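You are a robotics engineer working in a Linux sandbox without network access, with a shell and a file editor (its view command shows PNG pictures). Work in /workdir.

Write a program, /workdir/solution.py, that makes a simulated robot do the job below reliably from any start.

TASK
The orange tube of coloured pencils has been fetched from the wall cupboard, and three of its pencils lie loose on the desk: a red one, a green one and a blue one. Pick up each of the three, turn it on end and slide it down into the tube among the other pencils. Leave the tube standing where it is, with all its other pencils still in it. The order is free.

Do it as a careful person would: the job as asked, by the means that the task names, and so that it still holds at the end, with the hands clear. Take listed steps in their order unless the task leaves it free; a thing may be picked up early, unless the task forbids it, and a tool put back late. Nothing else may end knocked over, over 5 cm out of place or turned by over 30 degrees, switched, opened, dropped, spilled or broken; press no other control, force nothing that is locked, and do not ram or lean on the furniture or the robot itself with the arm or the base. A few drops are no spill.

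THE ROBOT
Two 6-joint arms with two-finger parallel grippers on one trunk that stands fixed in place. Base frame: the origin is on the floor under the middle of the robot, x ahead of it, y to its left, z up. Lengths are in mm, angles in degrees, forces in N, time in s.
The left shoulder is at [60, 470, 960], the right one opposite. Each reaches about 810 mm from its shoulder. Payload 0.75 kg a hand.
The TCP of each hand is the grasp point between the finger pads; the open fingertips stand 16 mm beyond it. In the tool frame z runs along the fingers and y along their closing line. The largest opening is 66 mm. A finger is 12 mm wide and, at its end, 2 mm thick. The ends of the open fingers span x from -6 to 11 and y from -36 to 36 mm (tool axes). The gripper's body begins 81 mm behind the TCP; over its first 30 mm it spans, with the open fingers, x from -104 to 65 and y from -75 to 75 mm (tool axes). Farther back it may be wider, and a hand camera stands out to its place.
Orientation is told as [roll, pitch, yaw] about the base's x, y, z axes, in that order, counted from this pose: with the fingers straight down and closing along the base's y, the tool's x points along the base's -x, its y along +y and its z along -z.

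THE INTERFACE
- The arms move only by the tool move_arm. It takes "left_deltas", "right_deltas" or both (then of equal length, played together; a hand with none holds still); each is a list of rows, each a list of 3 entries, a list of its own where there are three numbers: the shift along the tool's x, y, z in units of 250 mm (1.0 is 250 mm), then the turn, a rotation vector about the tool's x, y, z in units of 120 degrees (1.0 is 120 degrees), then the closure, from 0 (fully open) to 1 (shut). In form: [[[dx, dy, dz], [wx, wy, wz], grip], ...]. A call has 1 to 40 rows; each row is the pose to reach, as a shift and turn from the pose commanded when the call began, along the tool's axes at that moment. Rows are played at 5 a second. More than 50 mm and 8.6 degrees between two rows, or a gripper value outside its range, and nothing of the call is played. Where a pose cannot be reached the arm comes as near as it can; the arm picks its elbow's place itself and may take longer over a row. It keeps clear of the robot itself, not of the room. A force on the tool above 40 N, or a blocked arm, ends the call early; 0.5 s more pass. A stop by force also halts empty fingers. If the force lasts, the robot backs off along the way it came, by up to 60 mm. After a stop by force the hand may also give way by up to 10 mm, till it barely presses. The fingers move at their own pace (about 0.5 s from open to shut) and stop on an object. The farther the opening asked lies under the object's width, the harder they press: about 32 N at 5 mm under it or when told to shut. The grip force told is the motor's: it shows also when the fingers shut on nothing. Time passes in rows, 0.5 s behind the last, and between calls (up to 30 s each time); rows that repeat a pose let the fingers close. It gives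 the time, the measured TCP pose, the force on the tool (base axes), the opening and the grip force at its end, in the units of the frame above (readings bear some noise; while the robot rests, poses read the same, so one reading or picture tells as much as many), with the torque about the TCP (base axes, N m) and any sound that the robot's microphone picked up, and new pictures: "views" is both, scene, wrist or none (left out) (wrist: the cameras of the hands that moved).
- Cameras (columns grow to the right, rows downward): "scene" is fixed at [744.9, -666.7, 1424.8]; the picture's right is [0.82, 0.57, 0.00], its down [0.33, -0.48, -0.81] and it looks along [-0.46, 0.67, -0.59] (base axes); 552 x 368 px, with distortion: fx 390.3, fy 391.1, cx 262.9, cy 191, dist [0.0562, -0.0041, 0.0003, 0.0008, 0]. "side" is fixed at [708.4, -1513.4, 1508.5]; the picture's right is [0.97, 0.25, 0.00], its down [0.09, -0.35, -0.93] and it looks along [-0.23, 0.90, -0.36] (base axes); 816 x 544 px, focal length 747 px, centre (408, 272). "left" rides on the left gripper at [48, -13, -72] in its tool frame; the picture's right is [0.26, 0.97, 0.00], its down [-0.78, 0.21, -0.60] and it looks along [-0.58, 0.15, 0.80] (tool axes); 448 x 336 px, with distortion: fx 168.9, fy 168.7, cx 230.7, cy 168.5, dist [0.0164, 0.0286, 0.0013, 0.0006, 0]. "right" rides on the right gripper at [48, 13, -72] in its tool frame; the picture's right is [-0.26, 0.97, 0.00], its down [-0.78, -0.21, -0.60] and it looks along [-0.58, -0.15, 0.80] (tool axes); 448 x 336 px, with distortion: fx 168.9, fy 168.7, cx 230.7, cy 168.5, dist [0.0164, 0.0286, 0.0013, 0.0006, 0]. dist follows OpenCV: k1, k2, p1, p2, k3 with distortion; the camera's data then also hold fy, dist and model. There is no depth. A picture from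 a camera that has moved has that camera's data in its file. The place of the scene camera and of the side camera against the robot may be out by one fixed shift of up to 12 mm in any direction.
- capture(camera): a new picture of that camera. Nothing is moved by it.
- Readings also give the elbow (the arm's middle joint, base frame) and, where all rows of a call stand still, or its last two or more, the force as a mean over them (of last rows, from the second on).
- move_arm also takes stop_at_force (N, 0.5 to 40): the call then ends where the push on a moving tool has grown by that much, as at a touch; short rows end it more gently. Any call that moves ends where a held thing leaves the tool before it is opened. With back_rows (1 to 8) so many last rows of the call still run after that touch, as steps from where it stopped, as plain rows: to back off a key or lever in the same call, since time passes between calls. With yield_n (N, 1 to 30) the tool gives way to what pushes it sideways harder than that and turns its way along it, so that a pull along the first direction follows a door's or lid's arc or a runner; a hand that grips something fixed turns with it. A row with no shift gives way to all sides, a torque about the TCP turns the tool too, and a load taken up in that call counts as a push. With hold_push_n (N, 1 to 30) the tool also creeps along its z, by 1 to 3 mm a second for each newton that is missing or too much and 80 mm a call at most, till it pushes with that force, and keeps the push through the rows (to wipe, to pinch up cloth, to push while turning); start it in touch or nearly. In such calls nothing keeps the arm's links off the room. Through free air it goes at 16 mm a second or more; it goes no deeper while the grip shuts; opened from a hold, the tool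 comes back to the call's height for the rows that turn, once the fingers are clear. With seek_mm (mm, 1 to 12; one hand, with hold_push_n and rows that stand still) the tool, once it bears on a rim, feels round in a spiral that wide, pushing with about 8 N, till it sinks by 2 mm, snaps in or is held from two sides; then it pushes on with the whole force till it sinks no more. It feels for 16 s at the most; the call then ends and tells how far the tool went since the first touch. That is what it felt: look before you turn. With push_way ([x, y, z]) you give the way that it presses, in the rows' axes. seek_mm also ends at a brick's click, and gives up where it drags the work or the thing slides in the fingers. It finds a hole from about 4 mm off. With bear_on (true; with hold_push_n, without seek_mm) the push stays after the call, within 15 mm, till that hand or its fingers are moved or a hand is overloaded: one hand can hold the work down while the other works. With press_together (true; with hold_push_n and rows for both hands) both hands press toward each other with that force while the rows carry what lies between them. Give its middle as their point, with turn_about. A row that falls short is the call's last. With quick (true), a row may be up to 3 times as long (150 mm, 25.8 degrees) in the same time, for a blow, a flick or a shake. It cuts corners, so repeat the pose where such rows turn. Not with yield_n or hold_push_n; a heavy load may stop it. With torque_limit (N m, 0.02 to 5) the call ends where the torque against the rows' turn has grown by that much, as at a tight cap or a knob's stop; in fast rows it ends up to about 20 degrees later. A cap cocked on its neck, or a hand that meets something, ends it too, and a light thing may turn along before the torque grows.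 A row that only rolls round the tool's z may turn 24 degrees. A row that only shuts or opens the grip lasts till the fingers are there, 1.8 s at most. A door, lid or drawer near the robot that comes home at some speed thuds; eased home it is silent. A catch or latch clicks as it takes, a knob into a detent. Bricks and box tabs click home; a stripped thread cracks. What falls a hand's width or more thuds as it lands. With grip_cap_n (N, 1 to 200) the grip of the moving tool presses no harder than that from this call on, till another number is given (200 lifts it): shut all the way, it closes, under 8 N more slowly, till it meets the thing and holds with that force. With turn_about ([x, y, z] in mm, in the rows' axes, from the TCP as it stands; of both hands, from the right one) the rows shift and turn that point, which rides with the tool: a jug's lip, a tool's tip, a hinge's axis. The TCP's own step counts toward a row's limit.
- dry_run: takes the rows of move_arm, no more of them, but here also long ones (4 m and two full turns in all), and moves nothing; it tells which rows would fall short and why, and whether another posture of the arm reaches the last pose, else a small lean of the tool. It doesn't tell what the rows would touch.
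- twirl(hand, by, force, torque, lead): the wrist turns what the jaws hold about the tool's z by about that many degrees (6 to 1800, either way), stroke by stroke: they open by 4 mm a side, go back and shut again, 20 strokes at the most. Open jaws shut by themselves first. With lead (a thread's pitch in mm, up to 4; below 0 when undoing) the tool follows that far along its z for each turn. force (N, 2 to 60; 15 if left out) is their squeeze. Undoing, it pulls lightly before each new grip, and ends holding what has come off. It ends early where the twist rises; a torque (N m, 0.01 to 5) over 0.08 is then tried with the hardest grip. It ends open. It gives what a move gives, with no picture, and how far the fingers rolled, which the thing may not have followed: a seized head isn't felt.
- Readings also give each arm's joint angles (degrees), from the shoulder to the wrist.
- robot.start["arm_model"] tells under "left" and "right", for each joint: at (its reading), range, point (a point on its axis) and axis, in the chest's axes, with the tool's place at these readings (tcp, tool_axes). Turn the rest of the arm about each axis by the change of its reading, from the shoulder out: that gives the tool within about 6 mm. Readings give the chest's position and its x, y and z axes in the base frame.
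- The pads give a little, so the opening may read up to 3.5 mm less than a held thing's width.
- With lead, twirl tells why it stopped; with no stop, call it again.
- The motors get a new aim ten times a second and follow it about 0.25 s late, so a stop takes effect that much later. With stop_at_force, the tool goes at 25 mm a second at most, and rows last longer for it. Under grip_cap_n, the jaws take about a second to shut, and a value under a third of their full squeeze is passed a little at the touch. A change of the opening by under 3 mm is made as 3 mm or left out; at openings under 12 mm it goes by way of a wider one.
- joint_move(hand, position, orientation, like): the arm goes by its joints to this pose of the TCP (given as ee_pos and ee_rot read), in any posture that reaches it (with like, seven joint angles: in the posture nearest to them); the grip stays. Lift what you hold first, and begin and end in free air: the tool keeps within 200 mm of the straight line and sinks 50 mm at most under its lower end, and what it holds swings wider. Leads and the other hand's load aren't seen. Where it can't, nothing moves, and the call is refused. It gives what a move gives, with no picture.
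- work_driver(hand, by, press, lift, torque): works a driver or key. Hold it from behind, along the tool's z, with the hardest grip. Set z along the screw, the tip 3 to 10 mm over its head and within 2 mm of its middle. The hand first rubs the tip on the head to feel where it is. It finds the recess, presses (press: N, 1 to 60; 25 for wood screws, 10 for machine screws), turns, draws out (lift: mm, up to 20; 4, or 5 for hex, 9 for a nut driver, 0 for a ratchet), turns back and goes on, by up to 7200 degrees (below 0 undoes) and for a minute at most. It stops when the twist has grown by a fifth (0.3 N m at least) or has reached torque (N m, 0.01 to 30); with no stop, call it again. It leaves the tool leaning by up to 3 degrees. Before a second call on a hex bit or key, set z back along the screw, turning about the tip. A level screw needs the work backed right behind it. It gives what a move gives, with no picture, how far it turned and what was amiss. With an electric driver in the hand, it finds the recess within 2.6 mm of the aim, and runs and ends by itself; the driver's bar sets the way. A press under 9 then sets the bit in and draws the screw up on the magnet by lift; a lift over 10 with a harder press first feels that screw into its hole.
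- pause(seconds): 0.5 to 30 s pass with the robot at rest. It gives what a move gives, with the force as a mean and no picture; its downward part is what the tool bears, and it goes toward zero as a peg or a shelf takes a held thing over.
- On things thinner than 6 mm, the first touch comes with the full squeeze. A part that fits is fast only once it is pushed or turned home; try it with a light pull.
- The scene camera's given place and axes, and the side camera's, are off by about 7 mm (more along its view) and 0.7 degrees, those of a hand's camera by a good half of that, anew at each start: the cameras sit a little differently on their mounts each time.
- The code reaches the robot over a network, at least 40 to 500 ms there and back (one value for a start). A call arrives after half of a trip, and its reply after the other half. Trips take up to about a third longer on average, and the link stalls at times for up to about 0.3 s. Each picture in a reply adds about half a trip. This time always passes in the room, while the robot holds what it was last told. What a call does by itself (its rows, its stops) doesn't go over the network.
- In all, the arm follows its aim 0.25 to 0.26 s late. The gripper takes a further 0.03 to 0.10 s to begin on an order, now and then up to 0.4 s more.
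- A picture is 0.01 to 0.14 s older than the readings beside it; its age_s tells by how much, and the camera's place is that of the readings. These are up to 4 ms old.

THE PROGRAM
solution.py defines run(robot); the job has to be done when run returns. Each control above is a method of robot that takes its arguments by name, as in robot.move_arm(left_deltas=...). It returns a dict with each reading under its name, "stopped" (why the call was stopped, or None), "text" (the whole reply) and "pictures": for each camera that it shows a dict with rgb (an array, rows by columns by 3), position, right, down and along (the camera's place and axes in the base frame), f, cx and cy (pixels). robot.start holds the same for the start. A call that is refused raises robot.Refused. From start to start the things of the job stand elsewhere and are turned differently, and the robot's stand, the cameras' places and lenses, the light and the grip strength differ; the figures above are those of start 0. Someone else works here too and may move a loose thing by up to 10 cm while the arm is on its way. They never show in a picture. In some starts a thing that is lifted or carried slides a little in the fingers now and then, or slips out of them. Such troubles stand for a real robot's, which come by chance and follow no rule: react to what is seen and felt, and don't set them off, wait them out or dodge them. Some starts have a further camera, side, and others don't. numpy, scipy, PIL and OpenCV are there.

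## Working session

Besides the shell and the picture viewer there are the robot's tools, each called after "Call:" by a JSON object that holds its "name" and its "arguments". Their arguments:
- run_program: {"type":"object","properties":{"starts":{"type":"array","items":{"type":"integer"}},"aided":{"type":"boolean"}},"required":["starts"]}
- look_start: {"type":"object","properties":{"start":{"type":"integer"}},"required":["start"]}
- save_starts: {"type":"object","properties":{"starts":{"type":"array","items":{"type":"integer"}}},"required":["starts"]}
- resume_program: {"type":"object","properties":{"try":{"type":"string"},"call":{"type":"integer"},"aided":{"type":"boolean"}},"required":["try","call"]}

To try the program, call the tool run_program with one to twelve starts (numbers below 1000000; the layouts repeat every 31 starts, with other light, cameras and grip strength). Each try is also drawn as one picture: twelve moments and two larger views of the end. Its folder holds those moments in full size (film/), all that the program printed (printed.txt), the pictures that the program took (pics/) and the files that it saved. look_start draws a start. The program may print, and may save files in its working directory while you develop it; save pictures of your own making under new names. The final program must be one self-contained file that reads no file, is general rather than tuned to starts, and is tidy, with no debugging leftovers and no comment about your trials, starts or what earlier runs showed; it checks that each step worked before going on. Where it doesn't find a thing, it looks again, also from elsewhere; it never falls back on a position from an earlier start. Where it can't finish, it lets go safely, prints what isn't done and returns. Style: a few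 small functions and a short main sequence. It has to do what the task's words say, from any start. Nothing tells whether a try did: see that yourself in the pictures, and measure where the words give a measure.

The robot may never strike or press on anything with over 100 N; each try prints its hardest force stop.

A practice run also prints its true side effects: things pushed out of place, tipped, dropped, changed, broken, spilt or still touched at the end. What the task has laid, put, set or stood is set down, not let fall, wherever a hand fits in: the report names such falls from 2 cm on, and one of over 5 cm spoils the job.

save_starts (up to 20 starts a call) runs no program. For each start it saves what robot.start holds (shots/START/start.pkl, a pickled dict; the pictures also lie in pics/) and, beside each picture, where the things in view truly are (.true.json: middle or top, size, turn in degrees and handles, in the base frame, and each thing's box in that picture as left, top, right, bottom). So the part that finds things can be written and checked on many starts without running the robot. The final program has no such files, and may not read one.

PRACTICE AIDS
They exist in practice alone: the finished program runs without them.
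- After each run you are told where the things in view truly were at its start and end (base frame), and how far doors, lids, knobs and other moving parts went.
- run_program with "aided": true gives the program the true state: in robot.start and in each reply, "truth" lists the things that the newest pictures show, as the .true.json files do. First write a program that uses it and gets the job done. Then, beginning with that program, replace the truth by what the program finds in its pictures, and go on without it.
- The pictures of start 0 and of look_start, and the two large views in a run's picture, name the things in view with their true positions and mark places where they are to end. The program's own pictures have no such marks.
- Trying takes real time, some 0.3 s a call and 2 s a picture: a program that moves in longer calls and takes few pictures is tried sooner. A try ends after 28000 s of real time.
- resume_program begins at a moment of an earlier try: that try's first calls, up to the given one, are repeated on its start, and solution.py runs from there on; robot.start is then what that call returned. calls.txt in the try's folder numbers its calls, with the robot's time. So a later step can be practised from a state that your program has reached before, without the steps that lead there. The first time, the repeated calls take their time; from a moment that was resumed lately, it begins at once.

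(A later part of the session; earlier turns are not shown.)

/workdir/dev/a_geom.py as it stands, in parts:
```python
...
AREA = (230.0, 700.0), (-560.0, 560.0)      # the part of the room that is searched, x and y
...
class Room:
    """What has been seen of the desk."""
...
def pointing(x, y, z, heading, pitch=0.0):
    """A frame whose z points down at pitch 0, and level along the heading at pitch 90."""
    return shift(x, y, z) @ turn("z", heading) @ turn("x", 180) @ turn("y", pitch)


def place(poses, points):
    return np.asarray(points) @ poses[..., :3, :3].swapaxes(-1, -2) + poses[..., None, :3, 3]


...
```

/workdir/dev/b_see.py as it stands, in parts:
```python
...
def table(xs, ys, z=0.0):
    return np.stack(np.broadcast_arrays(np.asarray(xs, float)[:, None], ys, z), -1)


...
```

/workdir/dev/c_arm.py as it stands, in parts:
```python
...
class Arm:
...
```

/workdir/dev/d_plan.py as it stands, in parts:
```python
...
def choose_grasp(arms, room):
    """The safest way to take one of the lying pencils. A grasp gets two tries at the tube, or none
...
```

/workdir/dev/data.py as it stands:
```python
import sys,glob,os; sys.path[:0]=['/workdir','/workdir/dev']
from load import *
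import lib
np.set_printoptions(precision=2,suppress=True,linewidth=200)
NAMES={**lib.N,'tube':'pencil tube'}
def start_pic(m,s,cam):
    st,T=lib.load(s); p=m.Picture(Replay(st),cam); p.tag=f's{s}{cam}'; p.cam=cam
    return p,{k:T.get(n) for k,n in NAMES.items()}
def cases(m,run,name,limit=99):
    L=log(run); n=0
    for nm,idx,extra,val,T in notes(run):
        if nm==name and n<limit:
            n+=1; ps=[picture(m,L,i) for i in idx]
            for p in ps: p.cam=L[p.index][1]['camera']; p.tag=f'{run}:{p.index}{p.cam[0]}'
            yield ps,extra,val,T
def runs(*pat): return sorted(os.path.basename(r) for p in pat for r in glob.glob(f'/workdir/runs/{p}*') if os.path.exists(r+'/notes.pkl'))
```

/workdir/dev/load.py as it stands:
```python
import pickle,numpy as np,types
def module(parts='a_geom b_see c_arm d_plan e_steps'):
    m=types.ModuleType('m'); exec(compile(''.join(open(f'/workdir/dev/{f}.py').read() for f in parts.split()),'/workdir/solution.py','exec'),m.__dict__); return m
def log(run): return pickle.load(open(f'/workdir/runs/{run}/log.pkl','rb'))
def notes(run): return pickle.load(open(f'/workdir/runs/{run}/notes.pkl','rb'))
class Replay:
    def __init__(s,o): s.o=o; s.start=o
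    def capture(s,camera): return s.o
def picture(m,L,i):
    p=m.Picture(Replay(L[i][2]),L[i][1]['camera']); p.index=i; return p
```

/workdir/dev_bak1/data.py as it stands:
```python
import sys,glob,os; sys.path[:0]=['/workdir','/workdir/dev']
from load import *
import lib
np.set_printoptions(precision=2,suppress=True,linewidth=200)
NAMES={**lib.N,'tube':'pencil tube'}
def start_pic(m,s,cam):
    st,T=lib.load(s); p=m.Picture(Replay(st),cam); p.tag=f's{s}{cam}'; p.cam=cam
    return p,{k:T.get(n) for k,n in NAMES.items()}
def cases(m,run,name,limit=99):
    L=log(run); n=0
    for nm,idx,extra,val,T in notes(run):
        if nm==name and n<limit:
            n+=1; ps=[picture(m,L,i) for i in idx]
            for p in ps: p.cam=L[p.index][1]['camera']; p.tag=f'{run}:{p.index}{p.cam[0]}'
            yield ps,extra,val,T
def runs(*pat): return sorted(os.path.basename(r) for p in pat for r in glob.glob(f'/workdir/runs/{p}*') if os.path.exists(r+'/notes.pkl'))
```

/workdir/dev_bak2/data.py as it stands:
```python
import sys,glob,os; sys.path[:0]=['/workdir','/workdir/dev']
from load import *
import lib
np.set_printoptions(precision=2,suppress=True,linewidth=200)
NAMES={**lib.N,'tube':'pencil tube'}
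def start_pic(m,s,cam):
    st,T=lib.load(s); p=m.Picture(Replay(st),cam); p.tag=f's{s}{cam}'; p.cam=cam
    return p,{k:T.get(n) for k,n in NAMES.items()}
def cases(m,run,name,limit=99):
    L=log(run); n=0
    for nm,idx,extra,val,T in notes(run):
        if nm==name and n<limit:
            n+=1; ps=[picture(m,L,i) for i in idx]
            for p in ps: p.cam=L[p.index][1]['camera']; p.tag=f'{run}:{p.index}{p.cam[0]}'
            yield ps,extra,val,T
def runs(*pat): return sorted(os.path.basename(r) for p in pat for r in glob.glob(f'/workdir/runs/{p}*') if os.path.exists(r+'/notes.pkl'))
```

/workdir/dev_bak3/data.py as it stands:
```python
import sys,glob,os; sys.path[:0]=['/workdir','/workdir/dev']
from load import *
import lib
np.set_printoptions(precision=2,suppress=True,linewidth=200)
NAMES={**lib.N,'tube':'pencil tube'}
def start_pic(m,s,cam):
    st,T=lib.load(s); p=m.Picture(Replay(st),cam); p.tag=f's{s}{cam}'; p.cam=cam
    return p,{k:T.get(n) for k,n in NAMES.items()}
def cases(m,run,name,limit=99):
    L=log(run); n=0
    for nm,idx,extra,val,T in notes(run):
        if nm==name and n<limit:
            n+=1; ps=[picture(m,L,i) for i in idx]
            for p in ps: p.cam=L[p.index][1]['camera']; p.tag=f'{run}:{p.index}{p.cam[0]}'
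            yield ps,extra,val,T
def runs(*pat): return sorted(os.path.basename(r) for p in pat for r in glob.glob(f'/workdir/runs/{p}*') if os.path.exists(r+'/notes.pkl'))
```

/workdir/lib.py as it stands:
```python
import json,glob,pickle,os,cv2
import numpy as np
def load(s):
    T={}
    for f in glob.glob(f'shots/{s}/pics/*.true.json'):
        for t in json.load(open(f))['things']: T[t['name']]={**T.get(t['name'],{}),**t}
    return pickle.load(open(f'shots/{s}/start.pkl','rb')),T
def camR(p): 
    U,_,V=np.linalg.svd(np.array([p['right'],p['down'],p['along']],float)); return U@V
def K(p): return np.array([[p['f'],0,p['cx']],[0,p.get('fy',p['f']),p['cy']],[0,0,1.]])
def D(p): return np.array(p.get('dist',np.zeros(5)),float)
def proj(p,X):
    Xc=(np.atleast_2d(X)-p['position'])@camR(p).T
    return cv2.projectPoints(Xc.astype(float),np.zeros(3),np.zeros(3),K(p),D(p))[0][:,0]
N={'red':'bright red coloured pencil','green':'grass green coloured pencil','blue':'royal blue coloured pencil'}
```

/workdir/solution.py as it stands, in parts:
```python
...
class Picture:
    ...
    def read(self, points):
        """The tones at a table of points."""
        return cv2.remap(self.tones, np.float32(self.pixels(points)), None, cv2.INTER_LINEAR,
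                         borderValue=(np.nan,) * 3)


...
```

```bash
cd /workdir && cat > dev/t_rand3.py <<'E'
from data import *
from scipy import ndimage
import warnings; warnings.simplefilter('ignore')
m=module(); tot=bad=0
for s in map(int,sys.argv[1:]):
    st,T=lib.load(s); arms=m.Arm(Replay(st),'left'),m.Arm(Replay(st),'right'); arms[0].other,arms[1].other=arms[::-1]
    room=m.Room(); room.tube=np.array(T['pencil tube']['centre'][:2]); r=np.random.default_rng(s)
    P=m.table(np.arange(*m.AREA[0],5.),np.arange(*m.AREA[1],5.),750)-np.subtract(T[lib.N['red']]['centre'],[435,215,0]); w=(P[...,0]>335)&(P[...,0]<595)&(P[...,1]>-445)
    room.bare,room.clear=[5*(ndimage.distance_transform_edt(w)-ndimage.distance_transform_edt(~w)) for w in (w,np.logical_or.accumulate(w[::-1])[::-1])]
    out=[]
    for c in m.COLOURS:
        for k in range(8):
            d=r.normal(0,[12,18])+[0,90*(k==7)]; y=r.normal(0,10); p=m.pointing(*(d+T[lib.N[c]]['centre'][:2]),753.5,-90+y)
            if np.linalg.norm(m.place(p,np.linspace([-87,0,0],[87,0,0],20))[:,:2]-room.tube,axis=1).min()<35: continue
            room.pencils={c:p}; tot+=1
            try: m.choose_grasp(arms,room)
            except m.Setback: bad+=1; out.append(f'{c[0]}{d.round()}{y:.0f}')
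    if out: print(s,room.tube,*out)
print(tot,bad)
E
(OMP_NUM_THREADS=1 python dev/t_rand3.py $(seq 0 2 30) > /tmp/a1.txt & OMP_NUM_THREADS=1 python dev/t_rand3.py $(seq 1 2 30) > /tmp/a2.txt; wait); cat /tmp/a1.txt /tmp/a2.txt
```

```text
383 0
353 0
```

Call:
{"name": "run_program", "arguments": {"starts": [31000,62002,93004,124008,155009,186011,217013,248014,279016,310017]}}

```text
start 31000: the program ran to its end; ended at 256 s after 148 calls; force stops 0; side effects: none; picture: runs/022_start31000/film.png
truly, at the start (base frame, mm): bright red coloured pencil middle [435.0, 215.0, 753.0], turned 90.0 degrees; pencil tube middle [532.0, -1.0, 833.0], turned 119.0 degrees; grass green coloured pencil middle [485.0, -154.0, 753.0], turned 90.0 degrees; royal blue coloured pencil middle [405.0, -285.0, 753.0], turned 90.0 degrees; teal coloured pencil middle [513.0, 9.0, 840.0], turned 153.0 degrees; dark purple coloured pencil middle [512.0, -7.0, 840.0], turned -162.0 degrees; light pink coloured pencil middle [516.0, -15.0, 839.0], turned -140.0 degrees; dark brown coloured pencil middle [522.0, -20.0, 841.0], turned -117.0 degrees; lilac coloured pencil middle [521.0, 2.0, 841.0], turned 164.0 degrees; black coloured pencil middle [530.0, -22.0, 840.0], turned -95.0 degrees; lemon yellow coloured pencil middle [526.0, 19.0, 839.0], turned 108.0 degrees; peach coloured pencil middle [522.0, -7.0, 840.0], turned -151.0 degrees; ochre coloured pencil middle [529.0, -12.0, 841.0], turned -106.0 degrees; navy blue coloured pencil middle [526.0, 9.0, 839.0], turned 119.0 degrees; grey coloured pencil middle [538.0, -21.0, 841.0], turned -72.0 degrees; bright orange coloured pencil middle [534.0, 20.0, 840.0], turned 85.0 degrees
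truly, at the end (base frame, mm): bright red coloured pencil middle [540.0, -11.0, 841.0], turned -35.0 degrees; pencil tube middle [532.0, -1.0, 833.0], turned 119.0 degrees; grass green coloured pencil middle [533.0, 7.0, 841.0], turned -30.0 degrees; royal blue coloured pencil middle [529.0, -6.0, 841.0], turned 64.0 degrees; fan rotor middle [374.0, -522.0, 838.0], turned to -0.0 degrees (shut 0.0, open 360.0); glue bottle middle [370.0, 685.0, 1108.0], turned 0.0 degrees; desk fan middle [377.0, -522.0, 809.0], turned -90.0 degrees; snack pouch middle [458.0, 687.0, 1128.0], turned 0.0 degrees; lamp head middle [710.0, 446.0, 1206.0], turned to 0.0 degrees (shut 0.0, open 60.0); lid middle [616.0, 505.0, 923.0], turned -90.0 degrees
truly, parts that move: fan rotor turns from 0 (shut) to 360 (open) degrees: -0 at the start, -0 to -0 on the way, -0 at the end; lamp head turns from 0 (shut) to 60 (open) degrees: 0 at the start, 0 to 0 on the way, 0 at the end; enter key slides from 0 (shut) to 3 (open) mm: -0 at the start, -0 to -0 on the way, -0 at the end; left mouse button slides from 0 (shut) to 1 (open) mm: -0 at the start, -0 to -0 on the way, -0 at the end

start 62002: the program ran to its end; ended at 221 s after 128 calls; force stops 0; side effects: none; picture: runs/022_start62002/film.png
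truly, at the start (base frame, mm): bright red coloured pencil middle [385.0, 215.0, 753.0], turned 90.0 degrees; pencil tube middle [332.0, 71.0, 833.0], turned -151.0 degrees; grass green coloured pencil middle [435.0, -154.0, 753.0], turned 90.0 degrees; royal blue coloured pencil middle [355.0, -285.0, 753.0], turned 90.0 degrees; beige coloured pencil middle [318.0, 87.0, 841.0], turned 131.0 degrees; bright orange coloured pencil middle [311.0, 73.0, 840.0], turned 176.0 degrees; mint coloured pencil middle [326.0, 81.0, 841.0], turned 120.0 degrees; dark green coloured pencil middle [321.0, 74.0, 840.0], turned 165.0 degrees; lime green coloured pencil middle [325.0, 91.0, 840.0], turned 108.0 degrees; lemon yellow coloured pencil middle [312.0, 64.0, 839.0], turned -162.0 degrees; sky blue coloured pencil middle [334.0, 92.0, 841.0], turned 86.0 degrees; navy blue coloured pencil middle [322.0, 65.0, 839.0], turned -150.0 degrees; lilac coloured pencil middle [329.0, 60.0, 841.0], turned -105.0 degrees; light brown coloured pencil middle [335.0, 82.0, 839.0], turned 75.0 degrees; teal coloured pencil middle [322.0, 52.0, 840.0], turned -117.0 degrees; dark red coloured pencil middle [342.0, 90.0, 839.0], turned 63.0 degrees
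truly, at the end (base frame, mm): bright red coloured pencil middle [329.0, 64.0, 841.0], turned -110.0 degrees; pencil tube middle [332.0, 71.0, 833.0], turned -151.0 degrees; grass green coloured pencil middle [330.0, 73.0, 841.0], turned 87.0 degrees; royal blue coloured pencil middle [344.0, 78.0, 841.0], turned 92.0 degrees; beige coloured pencil middle [318.0, 87.0, 841.0], turned 130.0 degrees; mint coloured pencil middle [328.0, 85.0, 841.0], turned 131.0 degrees; lid middle [320.0, 685.0, 1161.0], turned 0.0 degrees; fan rotor middle [324.0, -522.0, 838.0], turned to -0.0 degrees (shut 0.0, open 360.0); lamp head middle [660.0, 446.0, 1206.0], turned to 0.0 degrees (shut 0.0, open 60.0); dark green coloured pencil middle [320.0, 74.0, 840.0], turned 164.0 degrees; bright orange coloured pencil middle [311.0, 73.0, 840.0], turned 175.0 degrees; glue bottle middle [320.0, 685.0, 1108.0], turned 0.0 degrees; magenta coloured pencil middle [341.0, 71.0, 840.0], turned 29.0 degrees; desk fan middle [327.0, -522.0, 809.0], turned -90.0 degrees; snack pouch middle [408.0, 687.0, 1128.0], turned 0.0 degrees; lid middle [566.0, 505.0, 923.0], turned -90.0 degrees
truly, parts that move: lamp head turns from 0 (shut) to 60 (open) degrees: 0 at the start, 0 to 0 on the way, 0 at the end; fan rotor turns from 0 (shut) to 360 (open) degrees: -0 at the start, -0 to -0 on the way, -0 at the end; enter key slides from 0 (shut) to 3 (open) mm: -0 at the start, -0 to -0 on the way, -0 at the end; desk drawer slides from 0 (shut) to 320 (open) mm: 0 at the start, 0 to 0 on the way, 0 at the end; left mouse button slides from 0 (shut) to 1 (open) mm: -0 at the start, -0 to -0 on the way, -0 at the end; laptop lid turns from 0 (shut) to 114 (open) degrees: 114 at the start, 114 to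 114 on the way, 114 at the end

start 93004: the program ran to its end; ended at 400 s after 194 calls; force stops 0; side effects: none; picture: runs/022_start93004/film.png
truly, at the start (base frame, mm): bright red coloured pencil middle [435.0, 215.0, 753.0], turned 90.0 degrees; pencil tube middle [359.0, 208.0, 833.0], turned 172.0 degrees; grass green coloured pencil middle [485.0, -154.0, 753.0], turned 90.0 degrees; royal blue coloured pencil middle [405.0, -285.0, 753.0], turned 90.0 degrees; dark purple coloured pencil middle [352.0, 188.0, 840.0], turned -110.0 degrees; teal coloured pencil middle [340.0, 199.0, 840.0], turned -155.0 degrees; light pink coloured pencil middle [360.0, 187.0, 839.0], turned -87.0 degrees; lilac coloured pencil middle [350.0, 201.0, 841.0], turned -143.0 degrees; dark brown coloured pencil middle [368.0, 189.0, 841.0], turned -65.0 degrees; peach coloured pencil middle [357.0, 196.0, 840.0], turned -98.0 degrees; ochre coloured pencil middle [366.0, 198.0, 841.0], turned -53.0 degrees; navy blue coloured pencil middle [347.0, 210.0, 839.0], turned 172.0 degrees; lemon yellow coloured pencil middle [339.0, 215.0, 839.0], turned 160.0 degrees; black coloured pencil middle [375.0, 194.0, 840.0], turned -42.0 degrees; bright orange coloured pencil middle [343.0, 222.0, 840.0], turned 138.0 degrees; dark green coloured pencil middle [352.0, 217.0, 840.0], turned 127.0 degrees
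truly, at the end (base frame, mm): bright red coloured pencil middle [357.0, 200.0, 841.0], turned -130.0 degrees; pencil tube middle [359.0, 208.0, 833.0], turned 172.0 degrees; grass green coloured pencil middle [368.0, 208.0, 841.0], turned 34.0 degrees; royal blue coloured pencil middle [350.0, 202.0, 841.0], turned -118.0 degrees; beige coloured pencil middle [358.0, 229.0, 841.0], turned 93.0 degrees; dark green coloured pencil middle [352.0, 217.0, 840.0], turned 127.0 degrees; mint coloured pencil middle [361.0, 220.0, 841.0], turned 82.0 degrees; navy blue coloured pencil middle [348.0, 210.0, 839.0], turned 172.0 degrees; teal coloured pencil middle [340.0, 197.0, 840.0], turned -155.0 degrees; ochre coloured pencil middle [367.0, 198.0, 842.0], turned -53.0 degrees; white coloured pencil middle [381.0, 208.0, 840.0], turned 19.0 degrees; peach coloured pencil middle [361.0, 194.0, 840.0], turned -101.0 degrees; lid middle [370.0, 685.0, 1161.0], turned 0.0 degrees; glue bottle middle [370.0, 685.0, 1108.0], turned 0.0 degrees; fan rotor middle [374.0, -522.0, 838.0], turned to -0.0 degrees (shut 0.0, open 360.0); desk fan middle [377.0, -522.0, 809.0], turned -90.0 degrees
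truly, parts that move: enter key slides from 0 (shut) to 3 (open) mm: -0 at the start, -0 to -0 on the way, -0 at the end; desk drawer slides from 0 (shut) to 320 (open) mm: 0 at the start, 0 to 0 on the way, 0 at the end; fan rotor turns from 0 (shut) to 360 (open) degrees: -0 at the start, -0 to -0 on the way, -0 at the end; lamp head turns from 0 (shut) to 60 (open) degrees: 0 at the start, 0 to 0 on the way, 0 at the end; left mouse button slides from 0 (shut) to 1 (open) mm: -0 at the start, -0 to -0 on the way, -0 at the end; laptop power button slides from 0 (shut) to 2 (open) mm: -0 at the start, -0 to -0 on the way, -0 at the end; laptop lid turns from 0 (shut) to 114 (open) degrees: 114 at the start, 114 to 114 on the way, 114 at the end; phone stand plate turns from 0 (shut) to 50 (open) degrees: -0 at the start, -0 to -0 on the way, -0 at the end
the red pencil is not seen over the tube
the right arm was stopped on its way
the green pencil has slipped out of the fingers

start 124008: the program ran to its end; ended at 283 s after 170 calls; force stops 0; side effects: none; picture: runs/022_start124008/film.png
truly, at the start (base frame, mm): bright red coloured pencil middle [435.0, 215.0, 753.0], turned 90.0 degrees; pencil tube middle [514.0, 223.0, 833.0], turned -66.0 degrees; grass green coloured pencil middle [485.0, -154.0, 753.0], turned 90.0 degrees; royal blue coloured pencil middle [405.0, -285.0, 753.0], turned 90.0 degrees; sky blue coloured pencil middle [493.0, 226.0, 841.0], turned 171.0 degrees; grey coloured pencil middle [509.0, 244.0, 841.0], turned 103.0 degrees
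truly, at the end (base frame, mm): bright red coloured pencil middle [509.0, 223.0, 841.0], turned -84.0 degrees; pencil tube middle [515.0, 223.0, 833.0], turned -64.0 degrees; grass green coloured pencil middle [518.0, 227.0, 841.0], turned -87.0 degrees; royal blue coloured pencil middle [525.0, 223.0, 841.0], turned -134.0 degrees; lid middle [370.0, 685.0, 1161.0], turned 0.0 degrees; fan rotor middle [374.0, -522.0, 838.0], turned to -0.0 degrees (shut 0.0, open 360.0); glue bottle middle [370.0, 685.0, 1108.0], turned 0.0 degrees; desk fan middle [377.0, -522.0, 809.0], turned -90.0 degrees; snack pouch middle [458.0, 687.0, 1128.0], turned 0.0 degrees; lamp head middle [710.0, 446.0, 1206.0], turned to 0.0 degrees (shut 0.0, open 60.0); lid middle [616.0, 505.0, 923.0], turned -90.0 degrees
truly, parts that move: lamp head turns from 0 (shut) to 60 (open) degrees: 0 at the start, 0 to 0 on the way, 0 at the end; fan rotor turns from 0 (shut) to 360 (open) degrees: -0 at the start, -0 to -0 on the way, -0 at the end; enter key slides from 0 (shut) to 3 (open) mm: -0 at the start, -0 to -0 on the way, -0 at the end; desk drawer slides from 0 (shut) to 320 (open) mm: 0 at the start, 0 to 0 on the way, 0 at the end; space key slides from 0 (shut) to 3 (open) mm: -0 at the start, -0 to -0 on the way, -0 at the end; laptop lid turns from 0 (shut) to 114 (open) degrees: 114 at the start, 114 to 114 on the way, 114 at the end; laptop power button slides from 0 (shut) to 2 (open) mm: -0 at the start, -0 to -0 on the way, -0 at the end; fan button slides from 0 (shut) to 2 (open) mm: -0 at the start, -0 to -0 on the way, -0 at the end

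start 155009: the program ran to its end; ended at 318 s after 158 calls; force stops 0; side effects: none; picture: runs/022_start155009/film.png
truly, at the start (base frame, mm): bright red coloured pencil middle [435.0, 215.0, 753.0], turned 90.0 degrees; pencil tube middle [519.0, -9.0, 833.0], turned 153.0 degrees; grass green coloured pencil middle [485.0, -154.0, 753.0], turned 90.0 degrees; royal blue coloured pencil middle [405.0, -285.0, 753.0], turned 90.0 degrees; dark green coloured pencil middle [515.0, 2.0, 840.0], turned 109.0 degrees; peach coloured pencil middle [514.0, -20.0, 840.0], turned -116.0 degrees; beige coloured pencil middle [525.0, 11.0, 841.0], turned 75.0 degrees; magenta coloured pencil middle [530.0, -14.0, 840.0], turned -26.0 degrees; fan rotor middle [374.0, -522.0, 838.0], turned to -0.0 degrees (shut 0.0, open 360.0)
truly, at the end (base frame, mm): bright red coloured pencil middle [525.0, 4.0, 841.0], turned -55.0 degrees; pencil tube middle [519.0, -9.0, 833.0], turned 154.0 degrees; grass green coloured pencil middle [534.0, -15.0, 841.0], turned 77.0 degrees; royal blue coloured pencil middle [517.0, -12.0, 841.0], turned 49.0 degrees; glue bottle middle [370.0, 685.0, 1108.0], turned 0.0 degrees; fan rotor middle [374.0, -522.0, 838.0], turned to -0.0 degrees (shut 0.0, open 360.0); desk fan middle [377.0, -522.0, 809.0], turned -90.0 degrees; snack pouch middle [458.0, 687.0, 1128.0], turned 0.0 degrees; lamp head middle [710.0, 446.0, 1206.0], turned to 0.0 degrees (shut 0.0, open 60.0); lid middle [616.0, 505.0, 923.0], turned -90.0 degrees
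truly, parts that move: fan rotor turns from 0 (shut) to 360 (open) degrees: -0 at the start, -0 to -0 on the way, -0 at the end; lamp head turns from 0 (shut) to 60 (open) degrees: 0 at the start, 0 to 0 on the way, 0 at the end; left mouse button slides from 0 (shut) to 1 (open) mm: -0 at the start, -0 to -0 on the way, -0 at the end; laptop lid turns from 0 (shut) to 114 (open) degrees: 114 at the start, 114 to 114 on the way, 114 at the end; enter key slides from 0 (shut) to 3 (open) mm: -0 at the start, -0 to -0 on the way, -0 at the end; desk drawer slides from 0 (shut) to 320 (open) mm: 0 at the start, 0 to 0 on the way, 0 at the end; space key slides from 0 (shut) to 3 (open) mm: -0 at the start, -0 to -0 on the way, -0 at the end; phone stand plate turns from 0 (shut) to 50 (open) degrees: -0 at the start, -0 to -0 on the way, -0 at the end

start 186011: the program ran to its end; ended at 309 s after 152 calls; force stops 0; side effects: none; picture: runs/022_start186011/film.png
truly, at the start (base frame, mm): bright red coloured pencil middle [435.0, 165.0, 753.0], turned 90.0 degrees; pencil tube middle [424.0, 24.0, 833.0], turned 134.0 degrees; grass green coloured pencil middle [485.0, -204.0, 753.0], turned 90.0 degrees; royal blue coloured pencil middle [405.0, -335.0, 753.0], turned 90.0 degrees; teal coloured pencil middle [403.0, 28.0, 840.0], turned 168.0 degrees; dark purple coloured pencil middle [406.0, 13.0, 840.0], turned -147.0 degrees; lilac coloured pencil middle [412.0, 24.0, 841.0], turned 179.0 degrees; lemon yellow coloured pencil middle [413.0, 42.0, 839.0], turned 123.0 degrees; navy blue coloured pencil middle [416.0, 32.0, 839.0], turned 134.0 degrees; bright orange coloured pencil middle [420.0, 45.0, 840.0], turned 100.0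 degrees; peach coloured pencil middle [416.0, 16.0, 840.0], turned -136.0 degrees; light pink coloured pencil middle [412.0, 7.0, 839.0], turned -125.0 degrees; dark green coloured pencil middle [424.0, 36.0, 840.0], turned 89.0 degrees; ochre coloured pencil middle [424.0, 12.0, 841.0], turned -91.0 degrees; dark brown coloured pencil middle [420.0, 3.0, 841.0], turned -102.0 degrees; mint coloured pencil middle [432.0, 32.0, 841.0], turned 44.0 degrees
truly, at the end (base frame, mm): bright red coloured pencil middle [415.0, 29.0, 841.0], turned -173.0 degrees; pencil tube middle [424.0, 24.0, 833.0], turned 134.0 degrees; grass green coloured pencil middle [428.0, 19.0, 841.0], turned 81.0 degrees; royal blue coloured pencil middle [422.0, 30.0, 841.0], turned 96.0 degrees; lid middle [370.0, 635.0, 1161.0], turned 0.0 degrees; glue bottle middle [370.0, 635.0, 1108.0], turned 0.0 degrees; snack pouch middle [458.0, 637.0, 1128.0], turned 0.0 degrees; lid middle [616.0, 455.0, 923.0], turned -90.0 degrees; lamp head middle [710.0, 396.0, 1206.0], turned to 0.0 degrees (shut 0.0, open 60.0); bright orange coloured pencil middle [420.0, 45.0, 840.0], turned 100.0 degrees; fan rotor middle [374.0, -572.0, 838.0], turned to -0.0 degrees (shut 0.0, open 360.0); mint coloured pencil middle [432.0, 32.0, 841.0], turned 44.0 degrees; lilac coloured pencil middle [410.0, 21.0, 841.0], turned 179.0 degrees; tissue packet middle [425.0, 725.0, 1199.0], turned -115.0 degrees; peach coloured pencil middle [416.0, 15.0, 840.0], turned -136.0 degrees; desk fan middle [377.0, -572.0, 809.0], turned -90.0 degrees
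truly, parts that move: lamp head turns from 0 (shut) to 60 (open) degrees: 0 at the start, 0 to 0 on the way, 0 at the end; fan rotor turns from 0 (shut) to 360 (open) degrees: -0 at the start, -0 to -0 on the way, -0 at the end; enter key slides from 0 (shut) to 3 (open) mm: -0 at the start, -0 to -0 on the way, -0 at the end; desk drawer slides from 0 (shut) to 320 (open) mm: 0 at the start, 0 to 0 on the way, 0 at the end; laptop lid turns from 0 (shut) to 114 (open) degrees: 114 at the start, 114 to 114 on the way, 114 at the end; left mouse button slides from 0 (shut) to 1 (open) mm: -0 at the start, -0 to -0 on the way, -0 at the end
the left arm was stopped on its way
the red pencil has slipped out of the fingers

start 217013: the program ran to its end; ended at 303 s after 172 calls; force stops 0; side effects: none; picture: runs/022_start217013/film.png
truly, at the start (base frame, mm): bright red coloured pencil middle [435.0, 215.0, 753.0], turned 90.0 degrees; pencil tube middle [475.0, -4.0, 833.0], turned -56.0 degrees; grass green coloured pencil middle [485.0, -154.0, 753.0], turned 90.0 degrees; royal blue coloured pencil middle [405.0, -285.0, 753.0], turned 90.0 degrees; sky blue coloured pencil middle [454.0, -4.0, 841.0], turned -180.0 degrees; grey coloured pencil middle [467.0, 16.0, 841.0], turned 113.0 degrees; magenta coloured pencil middle [468.0, 6.0, 840.0], turned 124.0 degrees; beige coloured pencil middle [460.0, -19.0, 841.0], turned -135.0 degrees; mint coloured pencil middle [465.0, -11.0, 841.0], turned -146.0 degrees; ochre coloured pencil middle [477.0, 8.0, 841.0], turned 79.0 degrees; dark green coloured pencil middle [473.0, -16.0, 840.0], turned -101.0 degrees; bright orange coloured pencil middle [475.0, -25.0, 840.0],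 turned -90.0 degrees; lilac coloured pencil middle [487.0, -6.0, 841.0], turned -11.0 degrees; lemon yellow coloured pencil middle [483.0, -24.0, 839.0], turned -67.0 degrees; teal coloured pencil middle [495.0, -12.0, 840.0], turned -22.0 degrees; fan rotor middle [374.0, -522.0, 838.0], turned to -0.0 degrees (shut 0.0, open 360.0)
truly, at the end (base frame, mm): bright red coloured pencil middle [487.0, -2.0, 841.0], turned -93.0 degrees; pencil tube middle [475.0, -4.0, 833.0], turned -56.0 degrees; grass green coloured pencil middle [478.0, -4.0, 841.0], turned 135.0 degrees; royal blue coloured pencil middle [472.0, -2.0, 841.0], turned 100.0 degrees; lid middle [370.0, 685.0, 1161.0], turned 0.0 degrees; glue bottle middle [370.0, 685.0, 1108.0], turned 0.0 degrees; fan rotor middle [374.0, -522.0, 838.0], turned to -0.0 degrees (shut 0.0, open 360.0); desk fan middle [377.0, -522.0, 809.0], turned -90.0 degrees; snack pouch middle [458.0, 687.0, 1128.0], turned 0.0 degrees; lamp head middle [710.0, 446.0, 1206.0], turned to 0.0 degrees (shut 0.0, open 60.0); lid middle [616.0, 505.0, 923.0], turned -90.0 degrees
truly, parts that move: fan rotor turns from 0 (shut) to 360 (open) degrees: -0 at the start, -0 to -0 on the way, -0 at the end; lamp head turns from 0 (shut) to 60 (open) degrees: 0 at the start, 0 to 0 on the way, 0 at the end; enter key slides from 0 (shut) to 3 (open) mm: -0 at the start, -0 to -0 on the way, -0 at the end; laptop lid turns from 0 (shut) to 114 (open) degrees: 114 at the start, 114 to 114 on the way, 114 at the end; bear charm turns from 0 (shut) to 70 (open) degrees: -0 at the start, -0 to -0 on the way, -0 at the end; charm strap turns from -70 (shut) to 70 (open) degrees: -0 at the start, -0 to -0 on the way, -0 at the end; left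 mouse button slides from 0 (shut) to 1 (open) mm: -0 at the start, -0 to -0 on the way, -0 at the end; laptop power button slides from 0 (shut) to 2 (open) mm: -0 at the start, -0 to -0 on the way, -0 at the end
the right arm was stopped on its way
the green pencil has slipped out of the fingers

start 248014: the program ran to its end; ended at 294 s after 147 calls; force stops 0; side effects: none; picture: runs/022_start248014/film.png
truly, at the start (base frame, mm): bright red coloured pencil middle [385.0, 265.0, 753.0], turned 90.0 degrees; pencil tube middle [378.0, 50.0, 833.0], turned -151.0 degrees; grass green coloured pencil middle [435.0, -104.0, 753.0], turned 90.0 degrees; royal blue coloured pencil middle [355.0, -235.0, 753.0], turned 90.0 degrees; beige coloured pencil middle [364.0, 66.0, 841.0], turned 130.0 degrees; mint coloured pencil middle [372.0, 60.0, 841.0], turned 119.0 degrees; dark green coloured pencil middle [367.0, 53.0, 840.0], turned 164.0 degrees; navy blue coloured pencil middle [368.0, 44.0, 839.0], turned -151.0 degrees; lilac coloured pencil middle [375.0, 39.0, 841.0], turned -106.0 degrees; magenta coloured pencil middle [388.0, 56.0, 840.0], turned 29.0 degrees; white coloured pencil middle [394.0, 64.0, 840.0], turned 40.0 degrees; ochre coloured pencil middle [389.0, 47.0, 841.0], turned -16.0 degrees; peach coloured pencil middle [384.0, 40.0, 840.0], turned -61.0 degrees; dark purple coloured pencil middle [384.0, 30.0, 840.0], turned -72.0 degrees; dark brown coloured pencil middle [397.0, 40.0, 841.0], turned -27.0 degrees; black coloured pencil middle [399.0, 48.0, 840.0], turned -5.0 degrees
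truly, at the end (base frame, mm): bright red coloured pencil middle [389.0, 52.0, 841.0], turned -102.0 degrees; pencil tube middle [378.0, 50.0, 833.0], turned -151.0 degrees; grass green coloured pencil middle [374.0, 51.0, 841.0], turned 88.0 degrees; royal blue coloured pencil middle [381.0, 48.0, 841.0], turned 89.0 degrees; fan rotor middle [324.0, -472.0, 838.0], turned to -0.0 degrees (shut 0.0, open 360.0); desk fan middle [327.0, -472.0, 809.0], turned -90.0 degrees; lamp head middle [660.0, 496.0, 1206.0], turned to 0.0 degrees (shut 0.0, open 60.0); bear charm middle [319.0, 569.0, 1479.0], turned to -0.0 degrees (shut 0.0, open 70.0); teal coloured pencil middle [368.0, 31.0, 840.0], turned -117.0 degrees; lid middle [320.0, 735.0, 1161.0], turned 0.0 degrees; lid middle [566.0, 555.0, 923.0], turned -90.0 degrees; glue bottle middle [320.0, 735.0, 1108.0], turned 0.0 degrees
truly, parts that move: fan rotor turns from 0 (shut) to 360 (open) degrees: -0 at the start, -0 to -0 on the way, -0 at the end; lamp head turns from 0 (shut) to 60 (open) degrees: 0 at the start, 0 to 0 on the way, 0 at the end; bear charm turns from 0 (shut) to 70 (open) degrees: -0 at the start, -0 to -0 on the way, -0 at the end; enter key slides from 0 (shut) to 3 (open) mm: -0 at the start, -0 to -0 on the way, -0 at the end; desk drawer slides from 0 (shut) to 320 (open) mm: 0 at the start, 0 to 0 on the way, 0 at the end; space key slides from 0 (shut) to 3 (open) mm: -0 at the start, -0 to -0 on the way, -0 at the end; laptop lid turns from 0 (shut) to 114 (open) degrees: 114 at the start, 114 to 114 on the way, 114 at the end; left mouse button slides from 0 (shut) to 1 (open) mm: -0 at the start, -0 to -0 on the way, -0 at the end

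start 279016: the program ran to its end; ended at 303 s after 150 calls; force stops 0; side effects: none; picture: runs/022_start279016/film.png
truly, at the start (base frame, mm): bright red coloured pencil middle [435.0, 265.0, 753.0], turned 90.0 degrees; pencil tube middle [357.0, 97.0, 833.0], turned 172.0 degrees; grass green coloured pencil middle [485.0, -104.0, 753.0], turned 90.0 degrees; royal blue coloured pencil middle [405.0, -235.0, 753.0], turned 90.0 degrees; beige coloured pencil middle [356.0, 118.0, 841.0], turned 93.0 degrees; bright orange coloured pencil middle [341.0, 111.0, 840.0], turned 138.0 degrees; dark green coloured pencil middle [350.0, 106.0, 840.0], turned 127.0 degrees; lemon yellow coloured pencil middle [337.0, 104.0, 839.0], turned 161.0 degrees; mint coloured pencil middle [359.0, 109.0, 841.0], turned 82.0 degrees; lime green coloured pencil middle [364.0, 117.0, 840.0], turned 71.0 degrees; sky blue coloured pencil middle [371.0, 113.0, 841.0], turned 48.0 degrees; navy blue coloured pencil middle [345.0, 99.0, 839.0], turned 172.0 degrees; lilac coloured pencil middle [348.0, 90.0, 841.0], turned -143.0 degrees; teal coloured pencil middle [338.0, 88.0, 840.0], turned -154.0 degrees; light brown coloured pencil middle [366.0, 104.0, 839.0], turned 37.0 degrees; dark red coloured pencil middle [376.0, 106.0, 839.0], turned 26.0 degrees
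truly, at the end (base frame, mm): bright red coloured pencil middle [348.0, 99.0, 841.0], turned -116.0 degrees; pencil tube middle [357.0, 97.0, 833.0], turned 172.0 degrees; grass green coloured pencil middle [349.0, 89.0, 841.0], turned 92.0 degrees; royal blue coloured pencil middle [354.0, 104.0, 841.0], turned 85.0 degrees; fan rotor middle [374.0, -472.0, 838.0], turned to -0.0 degrees (shut 0.0, open 360.0); sky blue coloured pencil middle [371.0, 113.0, 841.0], turned 48.0 degrees; grey coloured pencil middle [369.0, 95.0, 841.0], turned -19.0 degrees; white coloured pencil middle [378.0, 98.0, 840.0], turned 3.0 degrees; desk fan middle [377.0, -472.0, 809.0], turned -90.0 degrees; peach coloured pencil middle [356.0, 84.0, 840.0], turned -97.0 degrees; dark brown coloured pencil middle [366.0, 78.0, 841.0], turned -65.0 degrees; lid middle [370.0, 735.0, 1161.0], turned 0.0 degrees; glue bottle middle [370.0, 735.0, 1108.0], turned 0.0 degrees
truly, parts that move: fan rotor turns from 0 (shut) to 360 (open) degrees: -0 at the start, -0 to -0 on the way, -0 at the end; enter key slides from 0 (shut) to 3 (open) mm: -0 at the start, -0 to -0 on the way, -0 at the end; lamp head turns from 0 (shut) to 60 (open) degrees: 0 at the start, 0 to 0 on the way, 0 at the end; desk drawer slides from 0 (shut) to 320 (open) mm: 0 at the start, 0 to 0 on the way, 0 at the end; laptop power button slides from 0 (shut) to 2 (open) mm: -0 at the start, -0 to -0 on the way, -0 at the end; left mouse button slides from 0 (shut) to 1 (open) mm: -0 at the start, -0 to -0 on the way, -0 at the end; laptop lid turns from 0 (shut) to 114 (open) degrees: 114 at the start, 114 to 114 on the way, 114 at the end; fan button slides from 0 (shut) to 2 (open) mm: -0 at the start, -0 to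 -0 on the way, -0 at the end

start 310017: the program ran to its end; ended at 273 s after 153 calls; force stops 0; side effects: none; picture: runs/022_start310017/film.png
truly, at the start (base frame, mm): bright red coloured pencil middle [385.0, 215.0, 753.0], turned 90.0 degrees; pencil tube middle [457.0, 20.0, 833.0], turned -165.0 degrees; grass green coloured pencil middle [435.0, -154.0, 753.0], turned 90.0 degrees; royal blue coloured pencil middle [355.0, -285.0, 753.0], turned 90.0 degrees; beige coloured pencil middle [448.0, 39.0, 841.0], turned 116.0 degrees; dark green coloured pencil middle [447.0, 26.0, 840.0], turned 150.0 degrees; mint coloured pencil middle [454.0, 31.0, 841.0], turned 105.0 degrees; lilac coloured pencil middle [451.0, 10.0, 841.0], turned -120.0 degrees; sky blue coloured pencil middle [464.0, 40.0, 841.0], turned 71.0 degrees; dark purple coloured pencil middle [458.0, -1.0, 840.0], turned -86.0 degrees; ochre coloured pencil middle [467.0, 14.0, 841.0], turned -30.0 degrees; magenta coloured pencil middle [468.0, 23.0, 840.0], turned 15.0 degrees; dark red coloured pencil middle [471.0, 36.0, 839.0], turned 49.0 degrees; grey coloured pencil middle [478.0, 21.0, 841.0], turned 4.0 degrees
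truly, at the end (base frame, mm): bright red coloured pencil middle [458.0, 26.0, 841.0], turned -140.0 degrees; pencil tube middle [454.0, 20.0, 833.0], turned -170.0 degrees; grass green coloured pencil middle [456.0, 5.0, 840.0], turned 83.0 degrees; royal blue coloured pencil middle [463.0, 7.0, 841.0], turned 61.0 degrees; fan rotor middle [324.0, -522.0, 838.0], turned to -0.0 degrees (shut 0.0, open 360.0); lamp head middle [660.0, 446.0, 1206.0], turned to 0.0 degrees (shut 0.0, open 60.0); glue bottle middle [320.0, 685.0, 1108.0], turned 0.0 degrees; desk fan middle [327.0, -522.0, 809.0], turned -90.0 degrees; snack pouch middle [408.0, 687.0, 1128.0], turned 0.0 degrees; lid middle [566.0, 505.0, 923.0], turned -90.0 degrees; beige coloured pencil middle [448.0, 37.0, 842.0], turned 110.0 degrees; dark green coloured pencil middle [441.0, 32.0, 840.0], turned 130.0 degrees; sky blue coloured pencil middle [467.0, 37.0, 841.0], turned 65.0 degrees
truly, parts that move: lamp head turns from 0 (shut) to 60 (open) degrees: 0 at the start, 0 to 0 on the way, 0 at the end; fan rotor turns from 0 (shut) to 360 (open) degrees: -0 at the start, -0 to -0 on the way, -0 at the end; enter key slides from 0 (shut) to 3 (open) mm: -0 at the start, -0 to -0 on the way, -0 at the end; laptop lid turns from 0 (shut) to 114 (open) degrees: 114 at the start, 114 to 114 on the way, 114 at the end; laptop power button slides from 0 (shut) to 2 (open) mm: -0 at the start, -0 to -0 on the way, -0 at the end; left mouse button slides from 0 (shut) to 1 (open) mm: -0 at the start, -0 to -0 on the way, -0 at the end
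```

```bash
cd /workdir && cmp solution.py final_v1.py && echo same && wc -l solution.py && grep -n -i -E "truth|DBG|open\(|imwrite|pickle|start [0-9]|trial" solution.py; python -c "import ast;ast.parse(open('solution.py').read());print('ok')"
```

```text
same
885 solution.py
ok
```

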